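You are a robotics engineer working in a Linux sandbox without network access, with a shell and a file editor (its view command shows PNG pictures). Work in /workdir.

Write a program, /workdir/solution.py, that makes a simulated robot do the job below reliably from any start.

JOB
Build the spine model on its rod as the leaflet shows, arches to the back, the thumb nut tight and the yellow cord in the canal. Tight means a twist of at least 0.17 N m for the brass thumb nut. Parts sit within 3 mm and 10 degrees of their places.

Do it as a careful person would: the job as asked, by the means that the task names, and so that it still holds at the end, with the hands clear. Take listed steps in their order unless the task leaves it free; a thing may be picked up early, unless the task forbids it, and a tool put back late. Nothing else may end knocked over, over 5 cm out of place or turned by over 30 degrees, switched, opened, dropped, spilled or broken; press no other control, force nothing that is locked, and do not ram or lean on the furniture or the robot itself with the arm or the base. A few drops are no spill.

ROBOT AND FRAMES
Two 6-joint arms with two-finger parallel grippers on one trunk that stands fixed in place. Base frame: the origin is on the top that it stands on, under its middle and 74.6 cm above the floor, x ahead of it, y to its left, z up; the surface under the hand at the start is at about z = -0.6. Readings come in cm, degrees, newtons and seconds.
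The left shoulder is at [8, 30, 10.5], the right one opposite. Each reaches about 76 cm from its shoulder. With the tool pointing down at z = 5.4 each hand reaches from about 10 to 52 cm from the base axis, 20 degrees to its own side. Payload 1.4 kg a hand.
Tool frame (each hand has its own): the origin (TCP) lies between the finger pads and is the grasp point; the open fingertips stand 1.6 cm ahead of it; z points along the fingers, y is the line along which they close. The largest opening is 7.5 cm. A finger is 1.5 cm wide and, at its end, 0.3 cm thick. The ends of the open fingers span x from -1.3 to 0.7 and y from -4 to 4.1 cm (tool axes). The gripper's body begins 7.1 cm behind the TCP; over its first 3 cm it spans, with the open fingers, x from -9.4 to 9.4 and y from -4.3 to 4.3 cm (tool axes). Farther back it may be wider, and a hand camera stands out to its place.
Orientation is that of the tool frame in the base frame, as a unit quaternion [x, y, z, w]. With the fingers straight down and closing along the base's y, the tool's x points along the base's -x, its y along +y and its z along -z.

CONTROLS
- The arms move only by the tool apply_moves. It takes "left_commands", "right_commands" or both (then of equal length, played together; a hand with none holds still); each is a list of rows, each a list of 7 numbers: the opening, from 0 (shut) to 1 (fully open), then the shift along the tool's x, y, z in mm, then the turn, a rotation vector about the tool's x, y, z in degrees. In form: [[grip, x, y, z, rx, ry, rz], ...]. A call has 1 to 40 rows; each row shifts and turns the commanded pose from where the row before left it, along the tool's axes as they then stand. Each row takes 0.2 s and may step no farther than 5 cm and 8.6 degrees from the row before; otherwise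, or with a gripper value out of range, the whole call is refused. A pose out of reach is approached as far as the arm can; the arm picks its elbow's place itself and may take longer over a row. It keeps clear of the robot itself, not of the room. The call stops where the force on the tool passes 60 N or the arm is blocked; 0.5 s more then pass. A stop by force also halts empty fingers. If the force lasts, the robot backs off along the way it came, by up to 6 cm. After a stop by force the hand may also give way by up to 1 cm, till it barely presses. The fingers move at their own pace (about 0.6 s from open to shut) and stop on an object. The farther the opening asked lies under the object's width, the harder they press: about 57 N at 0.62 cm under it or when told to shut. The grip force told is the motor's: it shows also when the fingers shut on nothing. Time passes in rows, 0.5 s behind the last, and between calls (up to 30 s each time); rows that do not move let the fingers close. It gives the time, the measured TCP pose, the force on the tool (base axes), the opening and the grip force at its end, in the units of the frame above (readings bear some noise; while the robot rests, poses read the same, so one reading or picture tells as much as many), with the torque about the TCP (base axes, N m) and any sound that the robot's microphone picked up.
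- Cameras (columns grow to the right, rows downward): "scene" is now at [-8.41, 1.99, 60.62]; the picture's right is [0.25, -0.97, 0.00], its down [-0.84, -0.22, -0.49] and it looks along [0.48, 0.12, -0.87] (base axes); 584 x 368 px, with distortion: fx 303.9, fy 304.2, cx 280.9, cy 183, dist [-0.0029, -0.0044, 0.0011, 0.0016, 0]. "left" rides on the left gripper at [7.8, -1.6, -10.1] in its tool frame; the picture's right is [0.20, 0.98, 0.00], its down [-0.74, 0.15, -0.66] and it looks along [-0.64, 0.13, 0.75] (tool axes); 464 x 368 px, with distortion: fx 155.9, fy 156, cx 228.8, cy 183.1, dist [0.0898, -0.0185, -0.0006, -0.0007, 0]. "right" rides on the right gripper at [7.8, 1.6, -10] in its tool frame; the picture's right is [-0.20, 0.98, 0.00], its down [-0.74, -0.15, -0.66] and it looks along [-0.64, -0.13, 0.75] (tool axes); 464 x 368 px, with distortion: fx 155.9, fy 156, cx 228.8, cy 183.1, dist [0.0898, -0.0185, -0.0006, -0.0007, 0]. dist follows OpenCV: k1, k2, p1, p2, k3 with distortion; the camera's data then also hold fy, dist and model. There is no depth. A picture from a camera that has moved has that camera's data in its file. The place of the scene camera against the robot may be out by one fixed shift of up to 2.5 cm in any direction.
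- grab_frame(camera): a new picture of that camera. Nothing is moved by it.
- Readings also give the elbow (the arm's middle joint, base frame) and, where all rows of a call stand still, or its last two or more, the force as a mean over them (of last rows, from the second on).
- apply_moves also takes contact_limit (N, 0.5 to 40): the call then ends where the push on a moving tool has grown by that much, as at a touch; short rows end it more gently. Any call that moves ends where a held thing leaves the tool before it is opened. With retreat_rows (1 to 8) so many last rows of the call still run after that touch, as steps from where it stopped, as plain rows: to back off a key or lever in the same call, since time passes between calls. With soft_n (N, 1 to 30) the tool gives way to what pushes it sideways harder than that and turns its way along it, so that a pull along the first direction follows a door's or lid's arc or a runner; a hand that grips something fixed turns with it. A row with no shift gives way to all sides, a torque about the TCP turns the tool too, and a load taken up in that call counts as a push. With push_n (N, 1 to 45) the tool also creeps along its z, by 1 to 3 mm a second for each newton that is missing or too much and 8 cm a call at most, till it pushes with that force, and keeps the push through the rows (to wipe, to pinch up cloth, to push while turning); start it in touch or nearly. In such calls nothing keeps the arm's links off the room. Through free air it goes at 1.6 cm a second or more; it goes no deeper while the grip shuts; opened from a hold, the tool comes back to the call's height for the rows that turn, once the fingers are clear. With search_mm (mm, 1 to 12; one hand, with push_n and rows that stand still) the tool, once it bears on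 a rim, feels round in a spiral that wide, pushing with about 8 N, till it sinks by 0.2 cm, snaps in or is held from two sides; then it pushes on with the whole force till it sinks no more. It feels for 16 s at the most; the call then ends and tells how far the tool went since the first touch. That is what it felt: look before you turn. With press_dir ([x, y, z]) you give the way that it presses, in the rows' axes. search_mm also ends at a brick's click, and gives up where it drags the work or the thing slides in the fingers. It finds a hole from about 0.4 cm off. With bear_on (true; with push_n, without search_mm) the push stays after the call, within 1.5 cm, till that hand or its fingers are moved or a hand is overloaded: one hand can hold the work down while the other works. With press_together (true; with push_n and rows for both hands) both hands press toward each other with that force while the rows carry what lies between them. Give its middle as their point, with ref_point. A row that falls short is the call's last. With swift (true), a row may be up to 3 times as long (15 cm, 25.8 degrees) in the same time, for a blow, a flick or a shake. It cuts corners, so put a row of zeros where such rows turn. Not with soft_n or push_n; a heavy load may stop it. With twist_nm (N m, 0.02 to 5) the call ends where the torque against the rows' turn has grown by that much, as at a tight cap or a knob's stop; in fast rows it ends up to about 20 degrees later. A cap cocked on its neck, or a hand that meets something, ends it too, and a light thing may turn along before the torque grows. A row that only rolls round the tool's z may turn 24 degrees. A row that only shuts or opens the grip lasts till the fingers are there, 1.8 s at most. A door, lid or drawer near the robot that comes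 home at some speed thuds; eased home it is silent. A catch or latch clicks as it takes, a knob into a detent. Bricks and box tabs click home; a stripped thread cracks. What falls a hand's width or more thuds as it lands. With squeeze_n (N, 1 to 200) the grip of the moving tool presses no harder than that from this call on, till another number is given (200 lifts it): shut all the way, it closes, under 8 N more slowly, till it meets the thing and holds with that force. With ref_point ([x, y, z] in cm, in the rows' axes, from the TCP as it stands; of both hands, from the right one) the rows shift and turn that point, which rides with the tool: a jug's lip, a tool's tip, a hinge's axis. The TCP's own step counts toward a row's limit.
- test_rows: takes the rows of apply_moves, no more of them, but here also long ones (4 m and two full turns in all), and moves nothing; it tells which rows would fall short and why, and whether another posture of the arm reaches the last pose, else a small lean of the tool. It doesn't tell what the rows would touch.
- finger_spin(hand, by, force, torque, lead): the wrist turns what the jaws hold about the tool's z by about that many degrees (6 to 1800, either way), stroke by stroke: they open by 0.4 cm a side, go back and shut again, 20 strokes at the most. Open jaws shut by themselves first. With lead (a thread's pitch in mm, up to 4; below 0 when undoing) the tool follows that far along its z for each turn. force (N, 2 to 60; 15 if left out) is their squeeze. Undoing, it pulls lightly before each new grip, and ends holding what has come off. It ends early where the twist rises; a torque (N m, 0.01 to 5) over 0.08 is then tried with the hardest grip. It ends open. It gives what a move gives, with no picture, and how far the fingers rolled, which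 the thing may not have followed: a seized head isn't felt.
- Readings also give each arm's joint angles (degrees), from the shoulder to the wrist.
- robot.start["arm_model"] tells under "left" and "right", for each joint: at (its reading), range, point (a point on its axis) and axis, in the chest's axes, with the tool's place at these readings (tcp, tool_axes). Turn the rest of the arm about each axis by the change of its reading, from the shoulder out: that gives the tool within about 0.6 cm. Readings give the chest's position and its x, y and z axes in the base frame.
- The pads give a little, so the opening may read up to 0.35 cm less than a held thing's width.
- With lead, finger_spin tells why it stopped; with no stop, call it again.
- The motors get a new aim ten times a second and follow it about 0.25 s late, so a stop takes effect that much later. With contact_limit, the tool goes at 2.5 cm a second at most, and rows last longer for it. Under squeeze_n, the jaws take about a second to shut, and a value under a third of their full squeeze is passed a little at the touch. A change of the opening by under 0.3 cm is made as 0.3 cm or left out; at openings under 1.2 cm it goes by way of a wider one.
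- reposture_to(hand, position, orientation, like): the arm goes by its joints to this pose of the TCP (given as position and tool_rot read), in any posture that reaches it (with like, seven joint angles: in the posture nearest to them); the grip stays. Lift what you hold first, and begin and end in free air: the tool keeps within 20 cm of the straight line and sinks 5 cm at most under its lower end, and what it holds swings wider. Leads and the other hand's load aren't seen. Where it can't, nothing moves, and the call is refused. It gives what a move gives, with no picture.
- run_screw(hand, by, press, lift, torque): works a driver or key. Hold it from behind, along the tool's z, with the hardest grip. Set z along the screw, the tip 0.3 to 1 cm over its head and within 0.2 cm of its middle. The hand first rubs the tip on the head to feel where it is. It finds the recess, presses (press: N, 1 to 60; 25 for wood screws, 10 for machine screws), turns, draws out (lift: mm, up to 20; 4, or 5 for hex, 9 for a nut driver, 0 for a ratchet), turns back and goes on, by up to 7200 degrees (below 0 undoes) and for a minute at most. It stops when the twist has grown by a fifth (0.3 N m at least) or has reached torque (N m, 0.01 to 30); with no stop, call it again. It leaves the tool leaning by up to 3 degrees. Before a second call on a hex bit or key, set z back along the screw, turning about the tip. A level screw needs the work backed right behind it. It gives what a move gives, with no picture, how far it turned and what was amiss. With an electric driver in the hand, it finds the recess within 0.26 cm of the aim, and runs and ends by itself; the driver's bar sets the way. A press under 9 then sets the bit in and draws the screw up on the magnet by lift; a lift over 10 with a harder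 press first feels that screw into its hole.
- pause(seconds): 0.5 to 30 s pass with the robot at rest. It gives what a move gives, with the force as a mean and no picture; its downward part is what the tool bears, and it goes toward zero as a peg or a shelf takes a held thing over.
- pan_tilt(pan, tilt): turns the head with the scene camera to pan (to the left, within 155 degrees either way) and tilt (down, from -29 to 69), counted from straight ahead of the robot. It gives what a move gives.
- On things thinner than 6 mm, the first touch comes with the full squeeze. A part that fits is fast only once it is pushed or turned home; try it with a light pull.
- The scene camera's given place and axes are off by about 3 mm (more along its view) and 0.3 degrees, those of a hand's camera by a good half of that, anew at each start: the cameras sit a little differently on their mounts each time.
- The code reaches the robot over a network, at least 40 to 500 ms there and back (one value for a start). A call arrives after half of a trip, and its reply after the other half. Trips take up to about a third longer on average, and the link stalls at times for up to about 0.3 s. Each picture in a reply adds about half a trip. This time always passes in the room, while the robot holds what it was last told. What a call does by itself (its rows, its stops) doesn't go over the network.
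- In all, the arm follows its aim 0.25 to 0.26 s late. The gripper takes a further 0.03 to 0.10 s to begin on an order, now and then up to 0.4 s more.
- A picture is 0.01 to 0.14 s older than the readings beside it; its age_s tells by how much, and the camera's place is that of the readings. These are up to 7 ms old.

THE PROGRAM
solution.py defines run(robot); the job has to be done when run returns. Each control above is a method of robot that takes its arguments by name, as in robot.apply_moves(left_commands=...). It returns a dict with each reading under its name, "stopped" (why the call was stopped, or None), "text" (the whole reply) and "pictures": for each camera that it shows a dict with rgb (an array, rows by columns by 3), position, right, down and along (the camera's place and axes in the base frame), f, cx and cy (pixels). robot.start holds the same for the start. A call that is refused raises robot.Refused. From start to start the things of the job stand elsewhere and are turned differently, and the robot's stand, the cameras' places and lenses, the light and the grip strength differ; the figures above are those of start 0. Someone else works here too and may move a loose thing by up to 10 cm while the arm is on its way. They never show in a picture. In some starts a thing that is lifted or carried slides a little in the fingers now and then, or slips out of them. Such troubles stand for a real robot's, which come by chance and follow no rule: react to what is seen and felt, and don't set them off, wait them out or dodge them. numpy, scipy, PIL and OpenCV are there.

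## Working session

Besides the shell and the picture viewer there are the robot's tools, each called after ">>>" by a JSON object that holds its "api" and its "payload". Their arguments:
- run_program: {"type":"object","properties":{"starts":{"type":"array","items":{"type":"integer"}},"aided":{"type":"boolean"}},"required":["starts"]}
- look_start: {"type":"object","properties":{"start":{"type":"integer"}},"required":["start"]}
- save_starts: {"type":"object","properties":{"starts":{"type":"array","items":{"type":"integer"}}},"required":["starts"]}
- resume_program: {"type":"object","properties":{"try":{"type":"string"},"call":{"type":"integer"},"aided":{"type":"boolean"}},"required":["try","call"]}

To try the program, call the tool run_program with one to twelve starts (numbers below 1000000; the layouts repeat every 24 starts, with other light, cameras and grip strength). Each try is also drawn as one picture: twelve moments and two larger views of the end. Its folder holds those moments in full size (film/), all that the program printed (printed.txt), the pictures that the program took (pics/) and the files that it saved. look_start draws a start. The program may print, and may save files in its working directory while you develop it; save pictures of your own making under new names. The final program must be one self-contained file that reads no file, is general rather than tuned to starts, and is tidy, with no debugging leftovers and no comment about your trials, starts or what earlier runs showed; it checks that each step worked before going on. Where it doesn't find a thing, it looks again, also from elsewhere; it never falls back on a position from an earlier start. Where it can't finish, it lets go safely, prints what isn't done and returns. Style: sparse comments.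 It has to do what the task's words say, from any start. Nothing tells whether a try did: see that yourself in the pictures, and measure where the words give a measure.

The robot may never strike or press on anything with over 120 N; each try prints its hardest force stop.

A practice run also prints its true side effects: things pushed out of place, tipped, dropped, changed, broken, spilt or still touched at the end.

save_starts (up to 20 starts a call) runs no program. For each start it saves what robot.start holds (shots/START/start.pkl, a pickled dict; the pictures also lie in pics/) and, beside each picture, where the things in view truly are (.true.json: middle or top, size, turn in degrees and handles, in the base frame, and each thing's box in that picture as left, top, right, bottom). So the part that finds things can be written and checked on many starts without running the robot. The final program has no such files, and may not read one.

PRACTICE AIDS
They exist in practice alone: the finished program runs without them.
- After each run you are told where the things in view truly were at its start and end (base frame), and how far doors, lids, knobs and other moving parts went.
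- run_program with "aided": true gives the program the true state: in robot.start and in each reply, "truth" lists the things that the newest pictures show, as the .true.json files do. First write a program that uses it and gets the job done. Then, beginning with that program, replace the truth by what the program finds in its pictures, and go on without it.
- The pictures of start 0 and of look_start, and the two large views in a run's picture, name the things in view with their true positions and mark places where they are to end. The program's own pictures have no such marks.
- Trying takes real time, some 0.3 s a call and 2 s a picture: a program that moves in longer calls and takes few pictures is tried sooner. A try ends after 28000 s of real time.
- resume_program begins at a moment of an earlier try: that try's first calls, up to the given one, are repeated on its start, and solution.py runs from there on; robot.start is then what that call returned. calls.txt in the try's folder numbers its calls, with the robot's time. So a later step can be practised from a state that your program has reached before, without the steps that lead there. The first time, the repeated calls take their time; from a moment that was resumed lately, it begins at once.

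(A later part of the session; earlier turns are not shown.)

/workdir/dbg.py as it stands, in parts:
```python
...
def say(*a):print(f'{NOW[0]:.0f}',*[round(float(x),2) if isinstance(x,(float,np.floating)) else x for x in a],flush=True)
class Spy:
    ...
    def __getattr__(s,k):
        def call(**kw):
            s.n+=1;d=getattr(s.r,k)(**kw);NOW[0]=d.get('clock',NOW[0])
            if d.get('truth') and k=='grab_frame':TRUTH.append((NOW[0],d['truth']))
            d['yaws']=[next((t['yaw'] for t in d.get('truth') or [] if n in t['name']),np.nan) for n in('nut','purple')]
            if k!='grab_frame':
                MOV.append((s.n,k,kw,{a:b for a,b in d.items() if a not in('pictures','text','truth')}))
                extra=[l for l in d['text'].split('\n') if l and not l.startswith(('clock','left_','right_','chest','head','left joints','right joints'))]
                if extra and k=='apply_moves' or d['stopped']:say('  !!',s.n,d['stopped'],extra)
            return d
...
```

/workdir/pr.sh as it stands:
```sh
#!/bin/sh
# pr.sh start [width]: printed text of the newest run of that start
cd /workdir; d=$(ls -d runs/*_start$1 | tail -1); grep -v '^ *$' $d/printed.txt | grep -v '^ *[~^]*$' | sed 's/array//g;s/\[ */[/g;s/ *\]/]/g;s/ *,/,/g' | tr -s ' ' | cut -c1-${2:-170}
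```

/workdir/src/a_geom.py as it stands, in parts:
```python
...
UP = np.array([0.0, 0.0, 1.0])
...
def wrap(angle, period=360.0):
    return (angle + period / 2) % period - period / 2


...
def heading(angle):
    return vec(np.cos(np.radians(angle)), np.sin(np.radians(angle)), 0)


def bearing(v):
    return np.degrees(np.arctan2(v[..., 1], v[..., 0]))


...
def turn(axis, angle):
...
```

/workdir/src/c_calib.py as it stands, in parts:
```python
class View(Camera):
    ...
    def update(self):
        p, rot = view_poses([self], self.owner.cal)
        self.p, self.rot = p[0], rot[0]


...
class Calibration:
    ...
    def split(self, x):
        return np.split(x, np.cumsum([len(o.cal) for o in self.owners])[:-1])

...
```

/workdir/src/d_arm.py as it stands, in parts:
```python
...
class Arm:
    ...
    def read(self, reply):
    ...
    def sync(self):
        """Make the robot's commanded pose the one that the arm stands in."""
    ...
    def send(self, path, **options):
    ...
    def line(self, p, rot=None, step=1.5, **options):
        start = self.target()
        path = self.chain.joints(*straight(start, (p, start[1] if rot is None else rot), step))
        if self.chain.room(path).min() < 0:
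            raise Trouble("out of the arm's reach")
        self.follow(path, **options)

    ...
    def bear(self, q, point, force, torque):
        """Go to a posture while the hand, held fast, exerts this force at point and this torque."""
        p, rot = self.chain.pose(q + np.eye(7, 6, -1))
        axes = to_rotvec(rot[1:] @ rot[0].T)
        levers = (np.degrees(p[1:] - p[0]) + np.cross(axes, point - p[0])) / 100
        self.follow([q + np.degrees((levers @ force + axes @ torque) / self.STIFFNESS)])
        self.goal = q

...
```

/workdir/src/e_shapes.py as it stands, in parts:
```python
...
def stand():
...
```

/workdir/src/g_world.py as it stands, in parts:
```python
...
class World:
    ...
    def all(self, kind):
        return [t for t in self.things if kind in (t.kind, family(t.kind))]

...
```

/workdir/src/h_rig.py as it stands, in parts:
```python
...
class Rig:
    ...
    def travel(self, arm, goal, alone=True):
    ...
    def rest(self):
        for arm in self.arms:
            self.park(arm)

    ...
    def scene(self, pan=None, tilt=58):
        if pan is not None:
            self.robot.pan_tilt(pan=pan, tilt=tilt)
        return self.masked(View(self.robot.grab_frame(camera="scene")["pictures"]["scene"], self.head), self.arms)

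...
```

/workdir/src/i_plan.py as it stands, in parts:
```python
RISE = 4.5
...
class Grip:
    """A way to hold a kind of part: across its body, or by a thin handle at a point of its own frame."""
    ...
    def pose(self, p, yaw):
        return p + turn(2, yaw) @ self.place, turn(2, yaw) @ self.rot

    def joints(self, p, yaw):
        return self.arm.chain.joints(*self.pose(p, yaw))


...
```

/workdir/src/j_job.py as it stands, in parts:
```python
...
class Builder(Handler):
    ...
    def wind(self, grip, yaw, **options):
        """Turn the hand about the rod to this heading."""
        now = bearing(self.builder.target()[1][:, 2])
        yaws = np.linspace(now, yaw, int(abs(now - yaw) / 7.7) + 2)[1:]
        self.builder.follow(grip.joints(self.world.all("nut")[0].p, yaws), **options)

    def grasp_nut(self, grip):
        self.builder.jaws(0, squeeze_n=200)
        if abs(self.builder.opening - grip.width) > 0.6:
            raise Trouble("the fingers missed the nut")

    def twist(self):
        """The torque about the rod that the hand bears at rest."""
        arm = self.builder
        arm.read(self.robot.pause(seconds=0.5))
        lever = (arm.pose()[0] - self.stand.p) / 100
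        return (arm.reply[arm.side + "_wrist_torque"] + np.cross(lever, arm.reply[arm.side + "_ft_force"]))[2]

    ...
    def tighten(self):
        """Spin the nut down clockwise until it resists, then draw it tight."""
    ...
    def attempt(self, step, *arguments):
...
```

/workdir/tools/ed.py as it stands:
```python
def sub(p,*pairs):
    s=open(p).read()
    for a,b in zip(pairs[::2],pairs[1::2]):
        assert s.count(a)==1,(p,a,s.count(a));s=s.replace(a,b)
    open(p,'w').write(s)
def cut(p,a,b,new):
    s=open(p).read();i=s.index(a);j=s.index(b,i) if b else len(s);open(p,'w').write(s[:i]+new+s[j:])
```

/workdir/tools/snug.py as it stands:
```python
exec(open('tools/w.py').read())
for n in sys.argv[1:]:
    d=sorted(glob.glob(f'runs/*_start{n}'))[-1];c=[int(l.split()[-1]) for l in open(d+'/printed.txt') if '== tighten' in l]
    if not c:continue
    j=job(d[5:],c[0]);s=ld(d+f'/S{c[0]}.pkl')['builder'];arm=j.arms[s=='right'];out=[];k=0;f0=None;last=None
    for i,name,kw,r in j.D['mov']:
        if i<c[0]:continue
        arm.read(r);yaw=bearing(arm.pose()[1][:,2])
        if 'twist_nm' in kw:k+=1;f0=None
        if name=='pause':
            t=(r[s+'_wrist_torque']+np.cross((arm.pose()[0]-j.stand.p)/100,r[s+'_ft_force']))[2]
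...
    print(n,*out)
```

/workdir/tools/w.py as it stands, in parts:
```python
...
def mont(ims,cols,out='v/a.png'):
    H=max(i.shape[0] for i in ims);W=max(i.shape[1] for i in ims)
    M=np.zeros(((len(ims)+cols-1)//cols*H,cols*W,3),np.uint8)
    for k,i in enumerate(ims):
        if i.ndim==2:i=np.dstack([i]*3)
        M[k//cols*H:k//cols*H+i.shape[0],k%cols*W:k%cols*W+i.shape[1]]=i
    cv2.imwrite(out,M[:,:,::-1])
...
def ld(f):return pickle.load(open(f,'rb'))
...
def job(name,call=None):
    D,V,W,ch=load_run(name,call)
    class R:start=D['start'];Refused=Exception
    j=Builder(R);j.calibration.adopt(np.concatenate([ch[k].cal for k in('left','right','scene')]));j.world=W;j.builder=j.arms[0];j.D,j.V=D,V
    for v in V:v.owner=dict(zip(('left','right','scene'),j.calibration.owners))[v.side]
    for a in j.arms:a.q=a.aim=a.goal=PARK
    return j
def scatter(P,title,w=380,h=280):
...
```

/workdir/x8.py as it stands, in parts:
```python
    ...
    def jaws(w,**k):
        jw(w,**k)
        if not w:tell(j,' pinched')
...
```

```bash
cd /workdir && python3 tools/snug.py 105 111 113 115 117 119 | cut -c1-150; grep -h -B3 'left the tool' runs/0{38,40,41}*/printed.txt | cut -c1-90 | grep -v look; ./pr.sh 105 | grep -B4 -A5 'would meet' | cut -c1-130
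```

```text
105 
  s22 f0.04: -5/0 4/2 7/5 12/7 10/10 9/13 7/16 10/19 8/22 10/25 10/28 12/31 6/34 13/37 14/40 6/43 3/45 11/49 
  s23 f0.05: -3/0 6/2 12/5 7/8 8/11 13/14 12/17 9/21 8/23 10/26 18/29 14/32 15/35 8/38 13/41 12/44 16/47 27/50 
  s24 f0.04: -11/0 15/2 13/5 74/5 -1/5 0/5
111 
  s22 f0.04: -2/0 18/2 12/5 19/8 12/12 10/15 13/18 10/21 12/24 11/27 12/30 11/33 13/36 12/39 11/42 14/45 8/48 15/51 
  s23 f0.04: -1/0 11/3 14/4 10/8 13/11 15/14 12/17 12/20 11/23 12/26 13/29 15/32 14/35 17/38 18/41 15/44 13/47 11/50 
  s24 f0.05: -8/-1 2/2 9/4 44/4 -11/4 -6/4
113 
  s22 f0.06: -13/0 1/0 8/2 15/4 8/8 9/10 11/14 10/16 11/19 12/22 12/26 11/29 8/31 9/34 6/37 7/40 7/43 12/46 
  s23 f0.04: -11/0 0/0 -6/0 -4/0 15/0 14/2 19/5 12/8 16/11 18/13 18/16 21/19 15/22 20/25 14/28 13/31 18/33 16/37 
  s24 f0.06: -10/0 -12/0 -18/-1 -5/-1 26/-1 22/3 17/6 19/8 21/11 20/15 20/17 20/19 15/22 20/25 22/28 16/31 18/34 19/37 
  s25 f0.02: -16/-1 5/-1 35/0 29/3 71/5 2/5 -0/5
115 
  s21 f0.07: -1/0 5/3 10/6 9/9 9/12 8/15 10/18 13/21 10/25 11/28 10/30 13/33 11/36 12/39 12/42 11/45 12/48 12/52 
  s22 f0.06: 4/1 14/3 13/6 16/8 11/11 13/14 13/17 10/20 11/23 17/26 14/29 11/32 19/35 19/38 15/40 19/43 16/46 15/48 
  s23 f0.05: 2/0 17/2 23/5 18/9 18/12 18/15 13/18 18/21 20/24 20/27 18/30 22/33 22/36 24/39 22/43 20/46 23/49 24/51 
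  s24 f0.05: 15/0 24/3 62/4 -0/4 -4/4
117 
  s24 f0.02: -8/-3 4/-3 12/0 17/3 19/5 18/8 24/11 22/14 22/17 29/19 32/22 33/24 31/27 33/29 37/30 36/30 39/31 -1/31 -1/31
119 
  s21 f0.07: 1/0 7/3 13/6 14/9 14/12 19/15 21/18 17/21 17/24 19/27 26/29 27/33 31/36 32/38 34/41 35/44 37/44 33/45 
  s22 f0.05: 4/0 28/0 33/0 30/0 24/1 15/1 13/1 11/1 2/1 -5/1 3/1 25/1 32/2 38/5 -2/5 -1/5
210 explored sta(35,-19)0.82 lea(64,1)0.91 hol(41,-59)0.74 yel(25,29)0.82 red(36,13)0.81 g
225  pick cord right 0 0 open 1.08 off [-0.14 -0.   -0.07]
231   !! 88 stopped in row 3 (right hand): the held thing left the tool; the commanded pos
Trouble: the right arm stopped: stopped in row 3 (right hand): the held thing left the too
--
264  pick red left 180 0 open 5.02 off [-0.04 -0.   -0.02]
276  put [31.  45.5] 330.0
297   !! 111 stopped in row 4 (left hand): the held thing left the tool; the commanded pos
Trouble: the left arm stopped: stopped in row 4 (left hand): the held thing left the tool;
--
515  pick orange left 0 0 open 4.82 off [-0.13 -0.   -0.55]
525  put [27.5  7. ] 60.0
547   !! 241 stopped in row 4 (right hand): the held thing left the tool; the commanded po
Trouble: the right arm stopped: stopped in row 4 (right hand): the held thing left the too
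--
220  pick red left 180 0 open 5.08 off [ 0.07  0.   -0.03]
229  put [41.5 38.5] 315.0
248   !! 118 stopped in row 4 (left hand): the held thing left the tool; the commanded pos
Trouble: the left arm stopped: stopped in row 4 (left hand): the held thing left the tool;
598 look 64 green True [49.91 3.53] [0.11 0.47] -103.95 0.78 (([49., 0.5, 0.3]), 165.0, 0)
606 pick green right 180 25 open 4.44 off [-0.11 0. -0.14]
616 put [10. -7.] 270.0
627 look 66 green True [9.9 -7.45] [-0.12 -0.4] 269.14 0.86 (([9.7, -10.1, 0.3]), 179.0, 0)
635 !! 309 None ["left hand out of reach, approached as far as the arm can: row 2 (row 2: the arm would meet the robot's body; sho
Trouble: the left arm stopped: fell short
640 == mount green call 313
646 look 68 green True [9.85 -7.44] [-0.05 0.] 269.45 0.86 (([9.7, -10.1, 0.3]), 179.0, 0)
654 pick green left 0 0 open 4.44 off [-0.17 0. -0.28]
666 put [38. 28.] 0.0
```

```bash
cd /workdir && cat tools/snug.py; cat > /tmp/t.py <<'E'
exec(open('/workdir/tools/w.py').read())
for n,cnt in(('041_start119',15),('041_start113',25)):
    j=job(n);M=[m for m in j.D['mov'] if m[1]=='pause' and m[2]['seconds']==.5][-cnt:][:15];a=j.arms[0]
    for m in M:
        r=m[3];a.read(r);p,R=a.pose();print(m[0],round(bearing(R[:,2]),1),(p-j.stand.p)@turn(2,bearing(R[:,2])),r['left_ft_force'],r['left_wrist_torque'],r['left_opening'],r['yaws'],a.q.round())
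E
python3 /tmp/t.py | tr -s ' '
```

```text
exec(open('tools/w.py').read())
for n in sys.argv[1:]:
    d=sorted(glob.glob(f'runs/*_start{n}'))[-1];c=[int(l.split()[-1]) for l in open(d+'/printed.txt') if '== tighten' in l]
    if not c:continue
    j=job(d[5:],c[0]);s=ld(d+f'/S{c[0]}.pkl')['builder'];arm=j.arms[s=='right'];out=[];k=0;f0=None;last=None
    for i,name,kw,r in j.D['mov']:
        if i<c[0]:continue
        arm.read(r);yaw=bearing(arm.pose()[1][:,2])
        if 'twist_nm' in kw:k+=1;f0=None
        if name=='pause':
            t=(r[s+'_wrist_torque']+np.cross((arm.pose()[0]-j.stand.p)/100,r[s+'_ft_force']))[2]
            if f0 is None:f0=t;y0=np.array(r['yaws']);out.append(f'\n  s{k} f{t:.2f}:')
            else:out.append(f'{100*(t-f0):.0f}/{wrap(np.diff(r["yaws"]-y0)[0]):.0f}'+'!'*int(abs(r['yaws'][1]-y0[1])>1))
    print(n,*out)
676 -3.9 [-0.8 0.01 27.75] [0.0, -1.4, 2.1] [0.0, 0.03, 0.04] 3.66 [76.0, -93.0] [ 39. -19. 101. 51. 117. 23.]
679 -3.3 [-0.9 0.17 27.54] [-0.4, -0.2, 12.2] [0.16, -0.09, 0.09] 2.35 [76.0, -93.0] [ 39. -19. 101. 51. 118. 23.]
681 -5.3 [-0.93 0.08 27.54] [-1.9, -2.1, 12.6] [0.04, -0.08, 0.31] 2.36 [76.0, -93.0] [ 38. -20. 102. 50. 116. 21.]
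683 -8.7 [-0.92 0.04 27.5 ] [-1.2, -1.6, 11.1] [-0.07, -0.06, 0.37] 2.37 [76.0, -93.0] [ 37. -21. 103. 49. 112. 18.]
685 -11.7 [-0.89 0.04 27.46] [-1.3, -1.6, 12.6] [-0.13, -0.02, 0.34] 2.38 [76.0, -93.0] [ 35. -21. 104. 48. 108. 15.]
687 -14.9 [-0.85 0.02 27.42] [0.2, -0.9, 11.9] [-0.08, -0.08, 0.29] 2.38 [75.0, -93.0] [ 34. -22. 105. 47. 105. 12.]
689 -18.4 [-0.84 0.01 27.38] [0.2, -0.5, 12.6] [-0.13, -0.08, 0.2] 2.38 [75.0, -93.0] [ 32. -23. 105. 46. 100. 9.]
691 -21.3 [-0.84 0.03 27.36] [-0.2, -0.8, 11.1] [-0.09, -0.11, 0.18] 2.37 [75.0, -93.0] [ 30. -23. 105. 46. 97. 6.]
693 -24.5 [-0.82 -0. 27.32] [-0.3, -0.2, 11.5] [-0.03, -0.05, 0.16] 2.35 [75.0, -93.0] [ 29. -23. 105. 46. 93. 4.]
695 -27.6 [-0.84 -0.01 27.31] [0.4, -0.2, 11.5] [-0.12, -0.06, 0.07] 2.32 [75.0, -93.0] [ 27. -23. 106. 45. 89. 1.]
697 -30.6 [-0.8 -0. 27.22] [-0.1, -0.6, 9.3] [-0.13, -0.15, 0.0] 2.28 [75.0, -93.0] [ 25. -23. 106. 45. 85. -2.]
699 -34.3 [-0.73 0.03 27.04] [-0.4, -2.0, 9.1] [0.07, -0.09, 0.07] 2.26 [75.0, -93.0] [ 23. -22. 105. 46. 80. -5.]
701 -36.5 [-0.76 -0.02 27.14] [-0.1, -1.7, 8.8] [0.21, -0.05, 0.29] 2.24 [75.0, -93.0] [ 22. -22. 105. 46. 77. -7.]
703 -39.8 [-0.68 -0.05 27.01] [0.4, -1.9, 8.6] [0.04, 0.01, 0.36] 2.23 [74.0, -93.0] [ 20. -22. 105. 46. 74. -9.]
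705 -42.7 [-0.71 -0.07 27.11] [-0.4, -2.1, 9.3] [0.1, 0.03, 0.42] 2.23 [71.0, -93.0] [ 19. -21. 104. 47. 70. -12.]
764 -1.9 [-0.78 -0.01 27.8 ] [0.6, -2.4, 2.2] [0.04, 0.02, 0.04] 3.7 [-35.0, -98.0] [ 39. -19. 99. 47. 120. 21.]
767 -2.2 [-0.96 -0.09 27.31] [-0.8, 1.1, 8.6] [-0.01, -0.12, -0.03] 2.33 [-35.0, -98.0] [ 39. -19. 100. 47. 119. 22.]
769 -4.9 [-1.01 -0.19 27.35] [-1.6, -0.7, 10.3] [-0.11, -0.08, -0.07] 2.3 [-35.0, -98.0] [ 38. -19. 100. 46. 116. 19.]
771 -8.3 [-1.04 -0.2 27.31] [-0.7, -0.2, 11.1] [-0.05, -0.08, -0.12] 2.25 [-34.0, -98.0] [ 37. -21. 102. 44. 112. 15.]
773 -10.7 [-1.01 -0.19 27.29] [-2.1, -1.3, 9.7] [-0.13, -0.1, 0.0] 2.23 [-34.0, -98.0] [ 35. -21. 102. 43. 110. 13.]
775 -13.1 [-0.98 -0.18 27.27] [-1.9, -2.1, 11.9] [0.1, 0.01, 0.3] 2.2 [-34.0, -98.0] [ 34. -22. 103. 43. 107. 11.]
777 -16.6 [-0.98 -0.21 27.25] [0.5, 0.0, 10.8] [-0.16, 0.01, 0.28] 2.23 [-38.0, -98.0] [ 32. -22. 103. 42. 102. 8.]
779 -19.7 [-0.99 -0.21 27.3 ] [-0.7, -1.4, 10.6] [-0.1, 0.02, 0.22] 2.23 [-41.0, -98.0] [ 30. -23. 104. 42. 99. 5.]
781 -22.8 [-0.96 -0.18 27.27] [-2.1, -1.2, 11.5] [-0.04, 0.1, 0.23] 2.23 [-43.0, -98.0] [ 29. -23. 104. 41. 95. 2.]
783 -25.7 [-0.97 -0.22 27.28] [-0.5, -1.8, 9.9] [-0.06, 0.17, 0.25] 2.23 [-46.0, -98.0] [ 27. -23. 104. 41. 91. -1.]
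785 -29.2 [-0.97 -0.2 27.25] [-1.2, -1.1, 10.4] [-0.06, 0.09, 0.25] 2.23 [-50.0, -98.0] [ 25. -23. 104. 41. 87. -4.]
787 -32.3 [-0.96 -0.2 27.2 ] [-2.1, -0.8, 8.7] [-0.07, 0.08, 0.25] 2.23 [-53.0, -99.0] [ 23. -23. 104. 41. 83. -6.]
789 -34.8 [-0.94 -0.21 27.18] [-2.3, -0.3, 8.1] [-0.11, -0.02, 0.25] 2.23 [-55.0, -99.0] [ 22. -23. 104. 41. 79. -9.]
791 -37.6 [-0.94 -0.21 27.22] [-1.4, -0.7, 9.0] [-0.06, 0.1, 0.2] 2.23 [-58.0, -99.0] [ 20. -22. 104. 42. 76. -12.]
793 -40.7 [-0.91 -0.18 27.22] [-2.2, -0.8, 8.3] [-0.08, 0.12, 0.24] 2.23 [-61.0, -99.0] [ 19. -22. 103. 43. 72. -15.]
```

```bash
cd /workdir && cat > tools/turns.py <<'E'
exec(open('tools/w.py').read())
P=[];ims=[]
for n in sys.argv[1:]:
    d=os.path.dirname(sorted(glob.glob(f'runs/*_start{n}/S*.pkl'))[-1]);c=[int(l.split()[-1]) for l in open(d+'/printed.txt') if '== tighten' in l]
    if not c:continue
    j=job(d[5:],c[0]);s=ld(d+f'/S{c[0]}.pkl')['builder'];arm=j.arms[s=='right'];tot=0;last=None;f0=None;P=[];y0=None
    for i,name,kw,r in j.D['mov']:
        if i<c[0] or 'yaws' not in r:continue
        y=r['yaws'][0]
        if np.isfinite(y):
            if last is not None:tot+=wrap(last-y)
            else:y0=y
            last=y
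        arm.read(r)
        if 'twist_nm' in kw:f0=None
        if name=='pause' and kw['seconds']==.5:
            t=(r[s+'_wrist_torque']+np.cross((arm.pose()[0]-j.stand.p)/100,r[s+'_ft_force']))[2]
            if f0 is None:f0=t
            else:P.append((tot,t-f0,(0,0,255)))
    if P and y0 is not None:print(n,s[0],'y0',y0,'end',last,'tot',tot,'first',P[0][0],'max %.2f'%max(p[1] for p in P));ims.append(scatter(P+[(tot-200,-.1,(255,255,255)),(tot+10,.8,(255,255,255))],n,300,200))
mont(ims,5)
E
python3 tools/turns.py 96 98 104 112 138 127 108 109 110 105 111 113 115 117 119
```

```text
138 r y0 -26.0 end -175.0 tot 2309.0 first 2172.0 max 0.38
127 r y0 50.0 end -152.0 tot 2362.0 first 2253.0 max 0.42
108 l y0 51.0 end 31.0 tot 2180.0 first 2135.0 max 0.58
109 l y0 -18.0 end -31.0 tot 2173.0 first 2131.0 max 0.39
110 r y0 137.0 end 117.0 tot 2180.0 first 2132.0 max 0.41
105 l y0 -28.0 end 72.0 tot 2420.0 first 2316.0 max 0.74
111 r y0 146.0 end -116.0 tot 2422.0 first 2309.0 max 0.44
113 l y0 172.0 end -78.0 tot 2410.0 first 2270.0 max 0.71
115 l y0 -140.0 end 16.0 tot 2364.0 first 2213.0 max 0.62
117 l y0 132.0 end 125.0 tot 2167.0 first 2132.0 max 0.39
119 l y0 102.0 end 71.0 tot 2191.0 first 2144.0 max 0.38
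```

View /workdir/v/a.png

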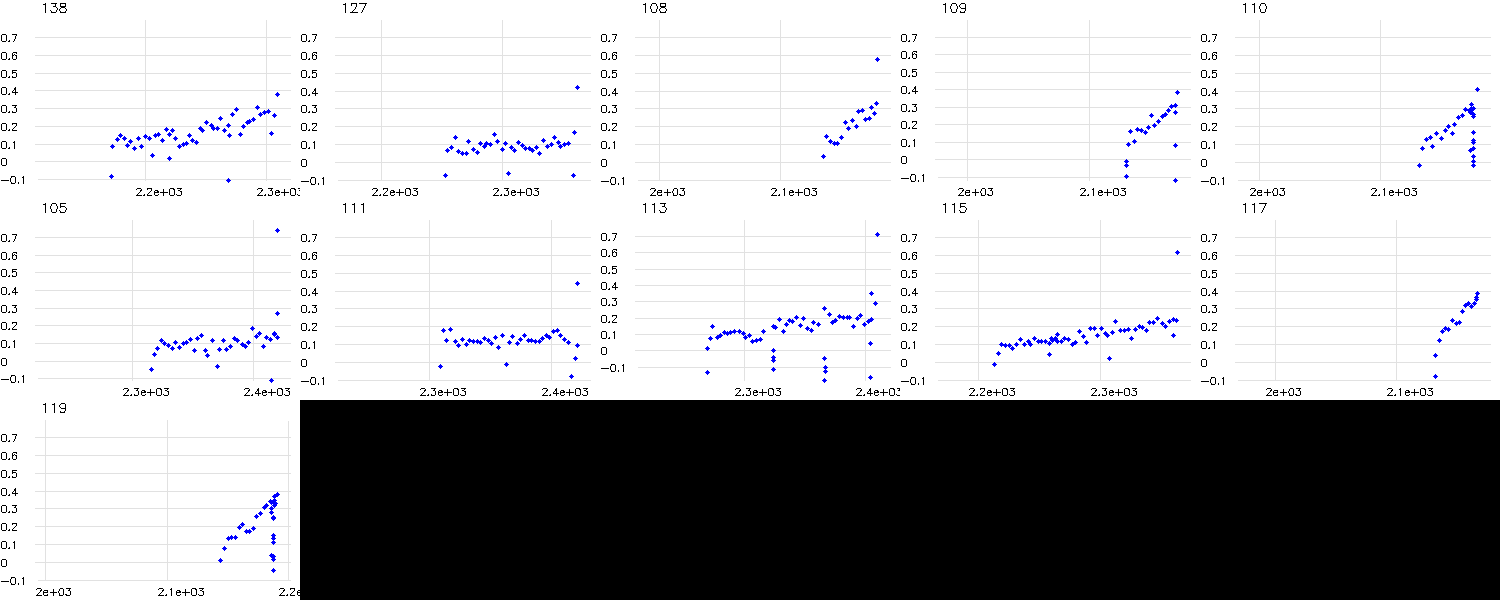

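```bash
cd /workdir; cat > /tmp/t.py <<'E'
exec(open('tools/w.py').read())
for n in '108 109 110 117 119 138 127 105 111 113 115'.split():
    d=os.path.dirname(sorted(glob.glob(f'runs/*_start{n}/S*.pkl'))[-1]);D=ld(d+'/D.pkl');L=open(d+'/printed.txt').read().split('\n')
    t0=[float(l.split()[0]) for l in L if '== tighten' in l][0];t1=[float(l.split()[0]) for l in L if '== lay_cord' in l][0]
    tz=np.mean([x['foot_top_z'][0] for x in D['truth'][0][1] if 'foot_top_z' in x])
    def state(a,b):
        return {x['name']:x for t,T in D['truth'] if a<=t<=b for x in T if x['centre'][2]>18}
    A,B=state(t0-30,t0+1),state(t1,t1+100);o=[]
    for k in('purple tipped vertebra','black collar','brass thumb nut'):
        o+=[k[:3]]+['%.2f/%d/%d'%(S[k]['foot_top_z'][0]-tz,S[k]['yaw'],S[k]['tilt']) if k in S else '-' for S in(A,B)]
    print(n,'%.2f'%tz,*o)
print(B['brass thumb nut'])
E
python3 /tmp/t.py
```

```text
108 -0.68 pur 22.48/-87/0 22.57/-84/0 bla 24.78/-91/0 24.78/-88/0 bra 26.28/51/0 25.68/31/0
109 -0.17 pur 22.57/-99/0 22.67/-99/0 bla 24.77/-149/0 24.87/-149/0 bra 26.37/-18/0 25.77/-31/0
110 -0.77 pur 22.47/-83/1 22.57/-82/0 bla 24.77/-15/1 24.77/-14/0 bra 26.27/137/0 25.67/117/0
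117 -0.48 pur 22.48/-90/0 22.58/-89/0 bla 24.78/158/0 24.78/159/0 bra 26.28/132/0 25.68/125/0
119 -0.56 pur 22.56/-97/0 22.66/-93/0 bla 24.76/-160/0 24.86/-157/0 bra 26.36/102/0 25.76/71/0
138 -0.11 pur 22.41/-93/0 22.51/-94/0 bla 24.71/149/0 24.71/148/0 bra 26.21/-26/0 25.61/-175/0
127 -0.97 pur 22.47/-82/1 22.57/-84/0 bla 24.77/-63/1 24.77/-65/0 bra 26.37/50/0 25.67/-152/0
105 -0.98 pur 22.48/-103/2 22.58/-106/0 bla 24.88/-80/2 24.78/-84/0 bra 26.28/-28/0 25.68/72/0
111 -0.88 pur 22.48/-79/2 22.57/-82/0 bla 24.77/85/2 24.77/76/0 bra 26.27/146/0 25.68/-116/0
113 -0.48 pur 22.38/-96/2 22.48/-99/0 bla 24.78/-73/2 24.68/-77/0 bra 26.28/172/0 25.58/-78/0
115 -0.17 pur 22.48/-97/0 22.57/-99/0 bla 24.78/-166/0 24.78/-169/0 bra 26.28/-140/0 25.68/16/0
{'name': 'brass thumb nut', 'centre': [35.4, 14.1, 26.2], 'size': [2.5, 2.5, 1.4], 'yaw': 16.0, 'tilt': 0, 'foot_top_z': [25.5, 26.9]}
```

```bash
cd /workdir && grep -v '^ *$' runs/039_start112/printed.txt | cut -c1-260 | grep -v snug | head -6; cat > /tmp/t.py <<'E'
exec(open('tools/w.py').read())
for n in '105 111 115 127 108 117'.split():
    d=os.path.dirname(sorted(glob.glob(f'runs/*_start{n}/S*.pkl'))[-1]);c=[int(l.split()[-1]) for l in open(d+'/printed.txt') if '== tighten' in l]
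    j=job(d[5:],c[0]);s=ld(d+f'/S{c[0]}.pkl')['builder'];arm=j.arms[s=='right'];o=[];last=np.nan;h0=0;acc=0
    for i,name,kw,r in j.D['mov']:
        if i<c[0]:continue
        arm.read(r);h=bearing(arm.pose()[1][:,2]);y=r['yaws'][0]
        if 'twist_nm' in kw:o.append(('(%d) '%acc if abs(acc)>2 else '')+'%d/%d%s'%(wrap(last-y),h0-h,'!' if r['stopped'] else ''));acc=0
        elif np.isfinite(last-y):acc+=wrap(last-y)
        last,h0=y,h
    print(n,*o,acc)
E
python3 /tmp/t.py
```

```text
[29.0, -94.0]
0 f0.09 (29.0, -94.0) -10/0/0 8/4/3 5/8/8 4/12/11 8/16/15 5/20/19 11/24/23 5/28/28 6/32/31 11/35/35 10/39/39 9/43/43 8/47/47 8/51/51 -94.0
1 f0.09 (-22.0, -94.0) -12/1/0 9/4/3 11/8/8 6/12/12 10/16/15 10/20/20 13/24/24 14/28/28 14/32/32 12/36/36 9/40/40 12/43/43 14/47/47 12/51/52 -94.0
2 f0.07 (-74.0, -94.0) -14/0/0 7/3/3 6/7/6 9/11/10 13/16/14 14/19/18 12/24/22 12/28/26 13/32/30 14/35/34 47/39/37 -94.0
3 f0.05 (-111.0, -94.0) 10/0/0 77/3/2 -96.0
[{'name': 'brass thumb nut', 'centre': [32.2, 16.2, 25.4], 'size': [2.5, 2.5, 1.4], 'yaw': -112.0, 'tilt': 0, 'foot_top_z': [24.7, 26.1]}] (array([30.89, 16.31, 27.74]), array([[-0.5 ,  0.48,  0.72],
105 107/106 107/106 106/106 107/106 107/106 107/106 107/106 106/106 107/106 107/105 106/106 107/106 106/106 107/106 107/106 106/106 107/106 107/106 106/106 107/106 106/106 70/68! (49) 5/4! (50) -5/0! 5.0
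111 106/106 106/106 106/105 107/106 107/106 107/106 106/106 107/106 107/106 106/106 107/106 106/106 107/106 107/106 106/106 107/106 107/106 106/106 106/106 107/106 107/106 76/77! (51) 3/3! (51) 4/3! 4.0
115 103/106 105/106 118/106 94/106 (-3) 102/106 108/106 105/105 106/106 117/106 104/105 108/105 105/106 104/106 120/106 103/106 109/106 (-4) 106/106 105/106 119/106 91/106 88/105! (52) -7/3! (48) 2/19! (52) 0/1! 4.0
127 106/106 106/105 106/105 105/105 106/105 107/105 105/105 107/105 106/105 106/105 106/105 107/106 107/106 106/106 106/106 106/105 106/106 106/105 106/106 107/106 105/105 30/29! (49) 3/2! (49) 4/4! 4.0
108 92/91 91/91 89/90 90/91 91/91 90/91 90/90 91/91 90/91 90/91 91/91 91/91 90/91 90/90 90/91 90/91 90/91 89/91 91/91 90/91 90/91 90/91 90/90 62/63! 46.0
117 93/106 89/105 91/106 90/106 91/106 89/106 91/106 91/106 104/106 119/105 91/106 90/106 89/105 90/105 91/106 90/106 90/106 90/106 90/106 90/106 90/106 89/105 91/106 18/34! 32.0
```

```bash
cd /workdir && cat > /tmp/t.py <<'E'
exec(open('tools/w.py').read())
import collections
K=collections.Counter()
for n in '105 111 115 127 108 117'.split():
    d=os.path.dirname(sorted(glob.glob(f'runs/*_start{n}/S*.pkl'))[-1]);D=ld(d+'/D.pkl')
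    for m in D['mov']:K.update(k for k in m[3] if not k.startswith(('left','right')))
print(K)
for n,cnt in(('041_start105',8),('041_start115',6),('040_start108',4)):
    j=job(n);M=[m for m in j.D['mov'] if m[1]=='pause' and m[2]['seconds']==.5][-cnt:];a=j.arms[0]
    for m in M:
        r=m[3];a.read(r);p,R=a.pose();print(m[0],round(bearing(R[:,2]),1),(p-j.stand.p)@turn(2,bearing(R[:,2])),r['left_ft_force'],r['left_wrist_torque'],r['left_opening'],r['yaws'])
    print()
E
python3 /tmp/t.py | tr -s ' '; grep -h '!!' runs/04*/printed.txt | grep -o "\[.*" | sed 's/[0-9]\+/N/g' | cut -c1-200 | sort | uniq -c
```

```text
Counter({'stopped': 3887, 'clock': 3887, 'chest position': 3887, 'chest axes': 3887, 'head pan, tilt': 3887, 'yaws': 3887, 'stopped in row 2 (left hand)': 3, 'stopped in row 3 (right hand)': 2, 'stopped in row 2 (right hand)': 2, 'stopped in row 10 (left hand)': 1, 'stopped in row 3 (left hand)': 1, 'stopped in row 11 (right hand)': 1, 'stopped in row 14 (left hand)': 1, 'stopped in row 4 (left hand)': 1, 'stopped in row 5 (right hand)': 1, 'stopped in row 9 (left hand)': 1, 'stopped in row 5 (left hand)': 1})
726 -53.8 [-1.01 0.03 27.43] [-3.4, 1.2, 8.8] [-0.04, -0.1, 0.16] 2.39 [78.0, -106.0]
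728 -56.6 [-0.96 -0.1 27.48] [-2.6, 1.6, 9.4] [-0.1, -0.07, 0.2] 2.39 [75.0, -106.0]
730 -60.3 [-0.96 -0.07 27.48] [-2.8, -0.1, 8.6] [0.03, -0.19, 0.3] 2.39 [72.0, -106.0]
742 -9.4 [-0.82 -0.01 27.74] [0.7, -2.1, 2.4] [0.0, 0.02, 0.02] 3.75 [77.0, -106.0]
745 -9.3 [-0.95 0.05 27.45] [-2.4, 1.4, 10.2] [-0.01, -0.1, -0.06] 2.39 [77.0, -106.0]
747 -11.9 [-0.97 -0.06 27.46] [-2.9, -1.3, 11.8] [0.03, -0.18, 0.17] 2.39 [75.0, -106.0]
749 -14.8 [-0.98 -0.08 27.46] [-1.4, -0.8, 12.6] [-0.09, -0.07, 0.16] 2.39 [72.0, -106.0]
751 -17.1 [-0.97 -0.08 27.42] [-1.6, -3.9, 12.9] [0.27, -0.01, 0.74] 2.42 [72.0, -106.0]

779 -52.0 [-1. 0.14 27.31] [-3.0, 0.0, 8.6] [-0.06, -0.09, 0.26] 2.3 [23.0, -98.0]
781 -55.6 [-0.95 -0. 27.36] [-1.2, 0.6, 9.7] [-0.06, -0.03, 0.29] 2.3 [20.0, -99.0]
793 -4.8 [-0.87 0.05 27.71] [0.3, -1.6, 2.0] [0.02, 0.0, 0.03] 3.68 [20.0, -99.0]
796 -4.5 [-0.99 0.14 27.45] [-1.7, -1.5, 10.9] [0.01, -0.18, 0.18] 2.22 [20.0, -99.0]
798 -7.6 [-1.05 -0.01 27.43] [-1.2, -0.9, 10.3] [0.01, -0.09, 0.27] 2.22 [17.0, -99.0]
800 -10.2 [-1.03 -0. 27.41] [-1.0, -2.9, 10.7] [0.09, -0.13, 0.63] 2.24 [16.0, -99.0]

621 -35.5 [-0.94 -0.02 27.11] [-1.4, -1.8, 8.4] [-0.2, 0.07, 0.35] 2.22 [36.0, -84.0]
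623 -39.0 [-0.93 -0.07 27.1 ] [-1.6, -1.1, 8.3] [-0.21, 0.12, 0.32] 2.23 [34.0, -84.0]
625 -41.9 [-0.92 -0.1 27.14] [-1.0, -0.8, 8.9] [-0.23, 0.11, 0.38] 2.23 [32.0, -84.0]
627 -44.6 [-0.94 -0.06 27.14] [-1.7, -1.0, 9.5] [-0.17, -0.01, 0.62] 2.23 [31.0, -84.0]

      1 ["left hand out of reach, approached as far as the arm can: row N (row N: the arm would meet the robot's body; short by N.N cm and N.N degrees)"]
      2 ['stopped in row N (left hand): the held thing left the tool; the commanded pose is now the measured one']
     17 ['stopped in row N (left hand): the torque grew by the amount asked; the commanded pose is now the measured one']
      1 ['stopped in row N (right hand): the held thing left the tool; the commanded pose is now the measured one']
     11 ['stopped in row N (right hand): the torque grew by the amount asked; the commanded pose is now the measured one']
```

```bash
cd /workdir && cat > tools/fam.py <<'E'
exec(open('tools/w.py').read())
for d in sorted(glob.glob('runs/'+sys.argv[1]+'*')):
    if not os.path.exists(d+'/D.pkl'):continue
    L=open(d+'/printed.txt').read().split('\n');t0=[float(l.split()[0]) for l in L if '== tighten' in l];t1=[float(l.split()[0]) for l in L if '== lay_cord' in l]
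    if not t0 or not t1:continue
    D=ld(d+'/D.pkl');tz=np.mean([x['foot_top_z'][0] for x in D['truth'][0][1] if 'foot_top_z' in x])
    def state(a,b):
        S={round((x['centre'][2]-tz-5.9)/1.6):x for t,T in D['truth'] if a<=t<=b for x in T if x['centre'][2]>4.5 and any(k in x['name'] for k in('disc','vertebra','collar'))}
        return S
    A,B=state(0,t0[0]+1),state(t1[0],1e9)
    print(d[14:],'snugs',sum(' snug ' in l for l in L),''.join('%x'%A[k]['tilt'] if k in A else '-' for k in range(13)),''.join('%x'%B[k]['tilt'] if k in B else '-' for k in range(13)),'dz',''.join('-0+'[int(np.sign(round(B[k]['centre'][2]-A[k]['centre'][2],1)))+1] if k in A and k in B else '?' for k in range(13)),'yaw',' '.join('%d'%wrap(B[k]['yaw']-A[k]['yaw']) for k in range(7,13) if k in A and k in B))
E
python3 tools/fam.py '0[234]'
```

```text
27 snugs 0 0000000000000 0000000000000 dz 000+0+0+00++0 yaw 0 0 0 0 1 0
27 snugs 0 0000--------- 0000--------- dz 0000????????? yaw 
27 snugs 0 00000-------- 00000-------- dz 00000???????? yaw 
27 snugs 0 00000-------- 00000-------- dz 00000???????? yaw 
27 snugs 0 00000-------- 00000-------- dz 00000???????? yaw 
49 snugs 2 0000000000000 0000000000000 dz +0000+++++00+ yaw -4 -4 -5 -3 -5 -5
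53 snugs 1 0000000000000 0000000000000 dz 0+0++00+0++++ yaw 1 0 1 0 3 3
54 snugs 2 0001111111111 0000000000000 dz 0000-00000-0- yaw -3 -4 -3 -3 -4 -5
68 snugs 1 0000000000000 0000000000000 dz 00+0+000++0++ yaw 0 0 0 0 0 -1
70 snugs 1 0000000000000 0000000000000 dz 00+0+000++0++ yaw -1 -1 0 -1 -1 -1
76 snugs 1 0000000000000 0000000000000 dz 0+0++0000++++ yaw 0 0 1 1 1 0
82 snugs 1 0000000000000 0000000000000 dz 0000-0000+00+ yaw -1 -1 -2 -2 -2 -2
104 snugs 1 0000000000000 0000000000000 dz 0+00+000++0++ yaw -1 0 -1 0 -1 -1
112 snugs 3 0001111111111 0000000000000 dz 000-000000-+0 yaw -1 -1 -1 -1 -1 -1
96 snugs 1 0000000000000 0000000000000 dz 00000+++00++0 yaw 1 1 1 1 2 3
98 snugs 3 0001111111111 0000000000000 dz 00-0-000-000- yaw -1 -1 -2 -3 -3 -4
108 snugs 1 0000000000000 0000000000000 dz 00+0+000++0++ yaw 1 1 2 3 3 3
109 snugs 2 0000000000000 0000000000000 dz 000+000+00++0 yaw 0 0 0 0 0 0
110 snugs 2 0000000000011 0000000000000 dz 0+00+000+++++ yaw 1 1 1 1 1 1
127 snugs 3 0000000000011 0000000000000 dz 0000000000000 yaw -1 -1 -1 -2 -2 -2
138 snugs 3 0000000000000 0000000000000 dz -0000000++000 yaw -1 0 0 -1 -1 -1
105 snugs 3 0001111111122 0000000000000 dz 0000-0000--0- yaw -3 -3 -3 -3 -3 -4
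111 snugs 3 0001111111122 0000000000000 dz 00-0-0-0---0- yaw -2 -2 -3 -3 -3 -9
113 snugs 4 0011111111222 0000000000000 dz 000000---000- yaw -1 -2 -2 -3 -3 -4
115 snugs 4 0000000000000 0000000000000 dz -0000--000000 yaw -2 -2 -2 -2 -2 -3
117 snugs 1 0000000000000 0000000000000 dz 00+0+0+0++0++ yaw 0 0 1 2 1 1
119 snugs 2 0000000000000 0000000000000 dz 00000+++00++0 yaw 3 2 2 2 4 3
```

```bash
cd /workdir
cat > tools/sag.py <<'E'
exec(open('tools/w.py').read())
FA='49 53 68 70 76 104 96 108 109 110 117 119'.split();FB='82 54 112 98 105 111 113 127 138 115'.split()
R={}
for n in FA+FB:
    d=[d for d in sorted(glob.glob(f'runs/*_start{n}')) if 'survey' in open(d+'/printed.txt').read()][-1]
    L=open(d+'/printed.txt').read().split('\n');D=ld(d+'/D.pkl');R[n]=dict(d=d,L=L,truth=D['truth'],t=[float(l.split()[0]) for l in L if ' == ' in l])
pickle.dump(R,open('v/R.pkl','wb'))
def zs(x):return [x['centre'][2],*x['foot_top_z']]
obs=[(n,(x['name'],i),z) for n,r in R.items() for x in {x['name']:x for t,T in r['truth'] if t<100 for x in T}.values() if 'foot_top_z' in x and 'cord m' not in x['name'] for i,z in enumerate(zs(x))]
t={n:0 for n in R}
for _ in range(20):
    h={k:np.mean([z-t[n] for n,kk,z in obs if kk==k]) for k in {o[1] for o in obs}};o=h['spinal disc',1];h={k:v-o for k,v in h.items()}
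    t={n:np.mean([z-h[k] for nn,k,z in obs if nn==n]) for n in R}
def state(n,a,b):
    S={round((x['centre'][2]-t[n]-5.9)/1.6):x for tt,T in R[n]['truth'] if a<=tt<=b for x in T if x['centre'][2]>4.5 and any(k in x['name'] for k in('disc','vertebra','collar'))}
    return np.array([np.mean(zs(S[k]))-t[n] if k in S else np.nan for k in range(0,13,2)])
nom=np.nanmean([state(n,R[n]['t'][-1],1e9) for n in FA],0);print(nom)
for n in R:
    t0=[float(l.split()[0]) for l in R[n]['L'] if '== tighten' in l][0]
    print(n,(100*(state(n,0,t0+1)-nom)).round().astype(int),(100*(state(n,R[n]['t'][-1],1e9)-nom)).round().astype(int))
E
python3 tools/sag.py
```

```text
[ 6.    9.29 12.59 15.82 19.   22.15 25.19]
49 [ -9  -8  -8 -11  -9  -4  -5] [ 1 -8 -8 -1  1 -4 -1]
53 [ 0  1 -9 -2  0 -5 -5] [ 0  1  1 -2  0  5  5]
68 [ 1 -5 -8 -1 -9 -4 -5] [ 1  2  2 -1  1 -4 -1]
70 [ 1 -8 -8 -1 -9 -4 -5] [ 1  2  2 -1  1 -4 -1]
76 [ 0  1 -9 -2  0 -5 -5] [ 0  1  1 -2  0  5 -2]
104 [  0   1  -9  -1 -10  -5  -5] [ 0  1  1 -1  0 -2 -2]
96 [-2 -1 -1 -4 -2 -7 -4] [-2 -1 -1  6 -2  3  2]
108 [ 1 -8 -8 -1 -9 -4 -5] [ 1  2  2 -1  1 -4 -1]
109 [-2 -1 -1 -3 -2 -7 -4] [-2 -1 -1 -3 -2  3  3]
110 [ 0  1 -9 -1 -6 -5 -5] [ 0  1  1 -1  0  5 -2]
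117 [  1  -8  -8 -11  -9  -4  -5] [-9223372036854775808                    2                    2                   -1                    1                   -4                   -1]
119 [-2 -1 -1 -4 -2 -7 -4] [-9223372036854775808 -9223372036854775808                   -1                    6                   -2                    3                    2]
82 [ 0  1 -2 -2  0 -5 -5] [ 0  1 -9 -2  0 -5 -2]
54 [-2 -1 -1  0  2  0 -1] [ -2  -1 -11  -3  -2  -7  -7]
112 [-3 -2 -2 -1 -3 -1 -2] [-3 -2 -2 -4 -3 -8 -5]
98 [ 1  2 -2 -1  1 -1  2] [-2 -8 -8 -1 -9 -4 -5]
105 [0 1 1 2 3 5 5] [-9223372036854775808                    1                   -9                   -2                   -3                   -5                   -5]
111 [ 1  2 -2 -1  1  2  2] [  1  -8  -8 -11  -9  -4  -5]
113 [-6 -5 -5 -1  1 -1  2] [ -9  -8  -8 -11  -9  -4 -11]
127 [-2 -1 -1 -3 -2 -7 -1] [-2 -1 -1 -3 -2 -7 -4]
138 [ 1 -8 -8 -1 -9 -4 -5] [-6 -8 -8 -1  1 -4 -5]
115 [ 1 -8 -8 -1 -6 -4 -5] [-9223372036854775808                   -8                   -8                  -11                   -9                   -4                   -5]/workdir/tools/sag.py:20: RuntimeWarning: invalid value encountered in cast
  print(n,(100*(state(n,0,t0+1)-nom)).round().astype(int),(100*(state(n,R[n]['t'][-1],1e9)-nom)).round().astype(int))
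```

```bash
cd /workdir && cat > /tmp/t.py <<'E'
exec(open('tools/w.py').read())
R=ld('v/R.pkl')
for n in '108 109 110 117 119 138 127 105 111 113 115'.split():
    r=R[n];D=ld(r['d']+'/D.pkl');c=[int(l.split()[-1]) for l in r['L'] if '== tighten' in l][0];tot=0;last=None;o=[];py=None
    for i,name,kw,x in D['mov']:
        if i<c:continue
        y,p=x['yaws']
        if np.isfinite(y):tot+=wrap(last-y) if last is not None else 0;last=y
        if np.isfinite(p) and p!=py:o.append('%d:%d'%(tot,p));py=p
    print(n,*o[:3],'..',len(o),'..',*o[3:][-7:])
print()
for n,r in R.items():
    t0=[float(l.split()[0]) for l in r['L'] if '== tighten' in l][0];tz=r['truth'][0][1][0]['foot_top_z'][0]
    S={round((x['centre'][2]-tz-5.9)/1.6):x for tt,T in r['truth'] if tt<=t0+1 for x in T if x['centre'][2]>4.5 and any(k in x['name'] for k in('disc','vertebra','collar'))}
    sy=[x['yaw'] for tt,T in r['truth'] if tt<=t0+1 for x in T if 'stand' in x['name']][-1]
    print(n,' '.join(('%d'%wrap(S[k]['yaw']-sy,180))+'*'*int(abs(wrap(S[k]['yaw']-sy))>90) for k in range(12)),'col %d'%wrap(S[12]['yaw']-sy))
E
python3 /tmp/t.py
```

```text
108 0:-87 543:-86 724:-85 .. 6 .. 1263:-84 1893:-83 2175:-84
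109 0:-99 1694:-98 2171:-99 .. 3 ..
110 0:-83 2174:-82 .. 2 ..
117 0:-90 632:-89 1577:-88 .. 4 .. 2166:-89
119 0:-97 1:-96 640:-95 .. 4 .. 2186:-93
138 0:-93 2105:-94 .. 2 ..
127 0:-82 2223:-83 2343:-84 .. 3 ..
105 0:-103 321:-102 1497:-103 .. 8 .. 2140:-104 2246:-105 2321:-106 2321:-105 2324:-106
111 0:-79 318:-80 2127:-81 .. 6 .. 2233:-82 2309:-81 2368:-82
113 0:-96 1579:-97 1894:-96 .. 6 .. 1999:-97 2208:-98 2384:-99
115 0:-97 625:-96 2213:-97 .. 5 .. 2298:-98 2360:-99

49 0 1 -1* -1 -1 -1 -1 -2 0* 0 -2* 0 col 166
53 0* 0 1* 0 0* 1 0 1 0* 0 0* 0 col 77
68 0* 0 0 -1 -1 0 0 0 0 2 -1* 3 col -12
70 1* 0 1* 1 2 0 1* 1 2 0 1 0 col 108
76 0* 0 -1* 0 0 0 0* -1 0 0 0* -1 col 162
104 1 0 -1* 0 0 0 0* 0 -1* 0 -1 0 col -66
96 -1 0 -1 1 0 0 1 0 0 0 0 0 col -10
108 0* 0 0* 0 1 0 0* -1 0* -1 1* -1 col -5
109 0 0 1* 1 1 -1 0* 0 1 0 1 0 col -50
110 0 0 0 1 0* 0 -1 0 0* 1 0* 0 col 68
117 1 0 1 0 0 1 0 -1 0* -1 0 0 col -112
119 0* 0 -1* 0 1* -2 -1* -1 0* 0 0 0 col -63
82 0* 1 2* 1 -4 1 0* 0 0 0 0* 2 col 153
54 0 0 0* 0 1 0 0 0 0* -1 -1* 0 col -155
112 1* 0 0* 0 0 0 0 0 1 0 0* 0 col 15
98 0 1 0 -1 1 0 -2 -1 -1 0 1* 0 col -38
105 -1* 0 0 1 0 -1 0* 0 0* -1 0 -1 col 22
111 -1 -1 0* 0 1* 1 0 1 0* 1 0* 2 col 166
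113 0 1 0 -1 0 0 0 -3 0* -1 0 0 col 23
127 0 0 0 0 0 0 1 0 -1 0 0* 2 col 21
138 1* -1 0 -1 0 -2 1 -1 0* 0 0* 1 col -117
115 0 -1 0 0 1* 1 0* 0 0 -2 0* -1 col -70
```

```bash
cd /workdir && grep ' == ' runs/041_start111/printed.txt | tail -6; python3 - <<'E'
exec(open('tools/ed.py').read())
sub('dbg.py',"            if k!='grab_frame':\n","            d['stack']=[t for t in d.get('truth') or [] if t['centre'][2]>4.5 and any(n in t['name'] for n in('disc','vert','collar','nut'))]\n            if k!='grab_frame':\n")
E
cat > x9.py <<'E'
def nutgrip(j):
    arm,nut=j.builder,j.world.all('nut')[0];grip=Grip(arm,'nut',0,55,floor=0.25);yaw=bearing(nut.p-arm.chain.base)
    arm.grip=grip.opening/7.5;j.travel(arm,grip.joints(nut.p+UP-4*heading(yaw),yaw));arm.line(*grip.pose(nut.p,yaw))
    return arm,nut,grip,yaw
def undo(j,n):
    arm,nut,grip,yaw=nutgrip(j)
    j.wind(grip,yaw-31);j.wind(grip,yaw-24);f=j.twist();j.grasp_nut(grip);F=[]
    for s in range(-24,28,3):arm.bear(grip.joints(nut.p,yaw+s),nut.p,-10*UP,0*UP);F.append(j.twist()-f)
    say('undo',np.array(F));arm.send([arm.q]);arm.jaws(grip.opening);arm.sync()
    for _ in range(n):j.wind(grip,yaw-45);j.grasp_nut(grip);j.wind(grip,yaw+45);arm.jaws(grip.opening);arm.sync()
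    j.wind(grip,yaw);arm.line(*grip.pose(nut.p+UP-4*heading(yaw),yaw))
def go(j):
    j.rod_known=True;j.attempt(j.mount,'nut');j.rest();j.scene();say('== log call',j.robot.n)
    j.tighten();undo(j,4);j.tighten()
E
cat > tools/nutlog.py <<'E'
exec(open('tools/w.py').read())
for n in sys.argv[1:]:
    d=sorted(glob.glob(f'runs/*{n}'))[-1];D=ld(d+'/D.pkl');L=open(d+'/printed.txt').read().split('\n');c=[int(l.split()[-1]) for l in L if '== tighten' in l][0]
    j=job(d[5:],c);s=ld(d+f'/S{c}.pkl')['builder'];arm=j.arms[s=='right'];tot=0;last=None;sig=None;Z0=None;f0=None;o=[]
    for i,name,kw,r in D['mov']:
        if i<c:continue
        y=r['yaws'][0];arm.read(r)
        if np.isfinite(y):tot+=wrap(last-y) if last is not None else 0;last=y
        S=sorted(r['stack'],key=lambda t:t['centre'][2]);Z=np.array([[t['centre'][2],*t['foot_top_z']] for t in S])
        if Z0 is None:Z0=Z
        if Z.shape==Z0.shape:
            g=''.join('cba0123456789'[int(np.clip(round(10*z),-3,9))+3] for z in (Z-Z0).sum(1)[:-1])+' '+''.join('%x'%t['tilt'] for t in S)+' n%.1f'%(Z-Z0)[-1,0]
            if g!=sig:o.append('\n %d@%d %s '%(tot,i,g));sig=g
        if kw.get('squeeze_n') and f0 is not None and i>fi+1:f0=None
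        if name=='pause' and kw['seconds']==.5:
            t=(r[s+'_wrist_torque']+np.cross((arm.pose()[0]-j.stand.p)/100,r[s+'_ft_force']))[2]
            if arm.opening>3:f0,fi=t,i;o.append('[%d]'%tot)
            elif f0 is not None:o.append('%d'%(100*(t-f0)))
    print(n,*o,'end',tot)
E
```

```text
657 == mount purple call 355
720 == mount collar call 390
752 == mount nut call 411
809 == tighten call 449
1170 == lay_cord call 676
1236 == centre_cord call 727
```

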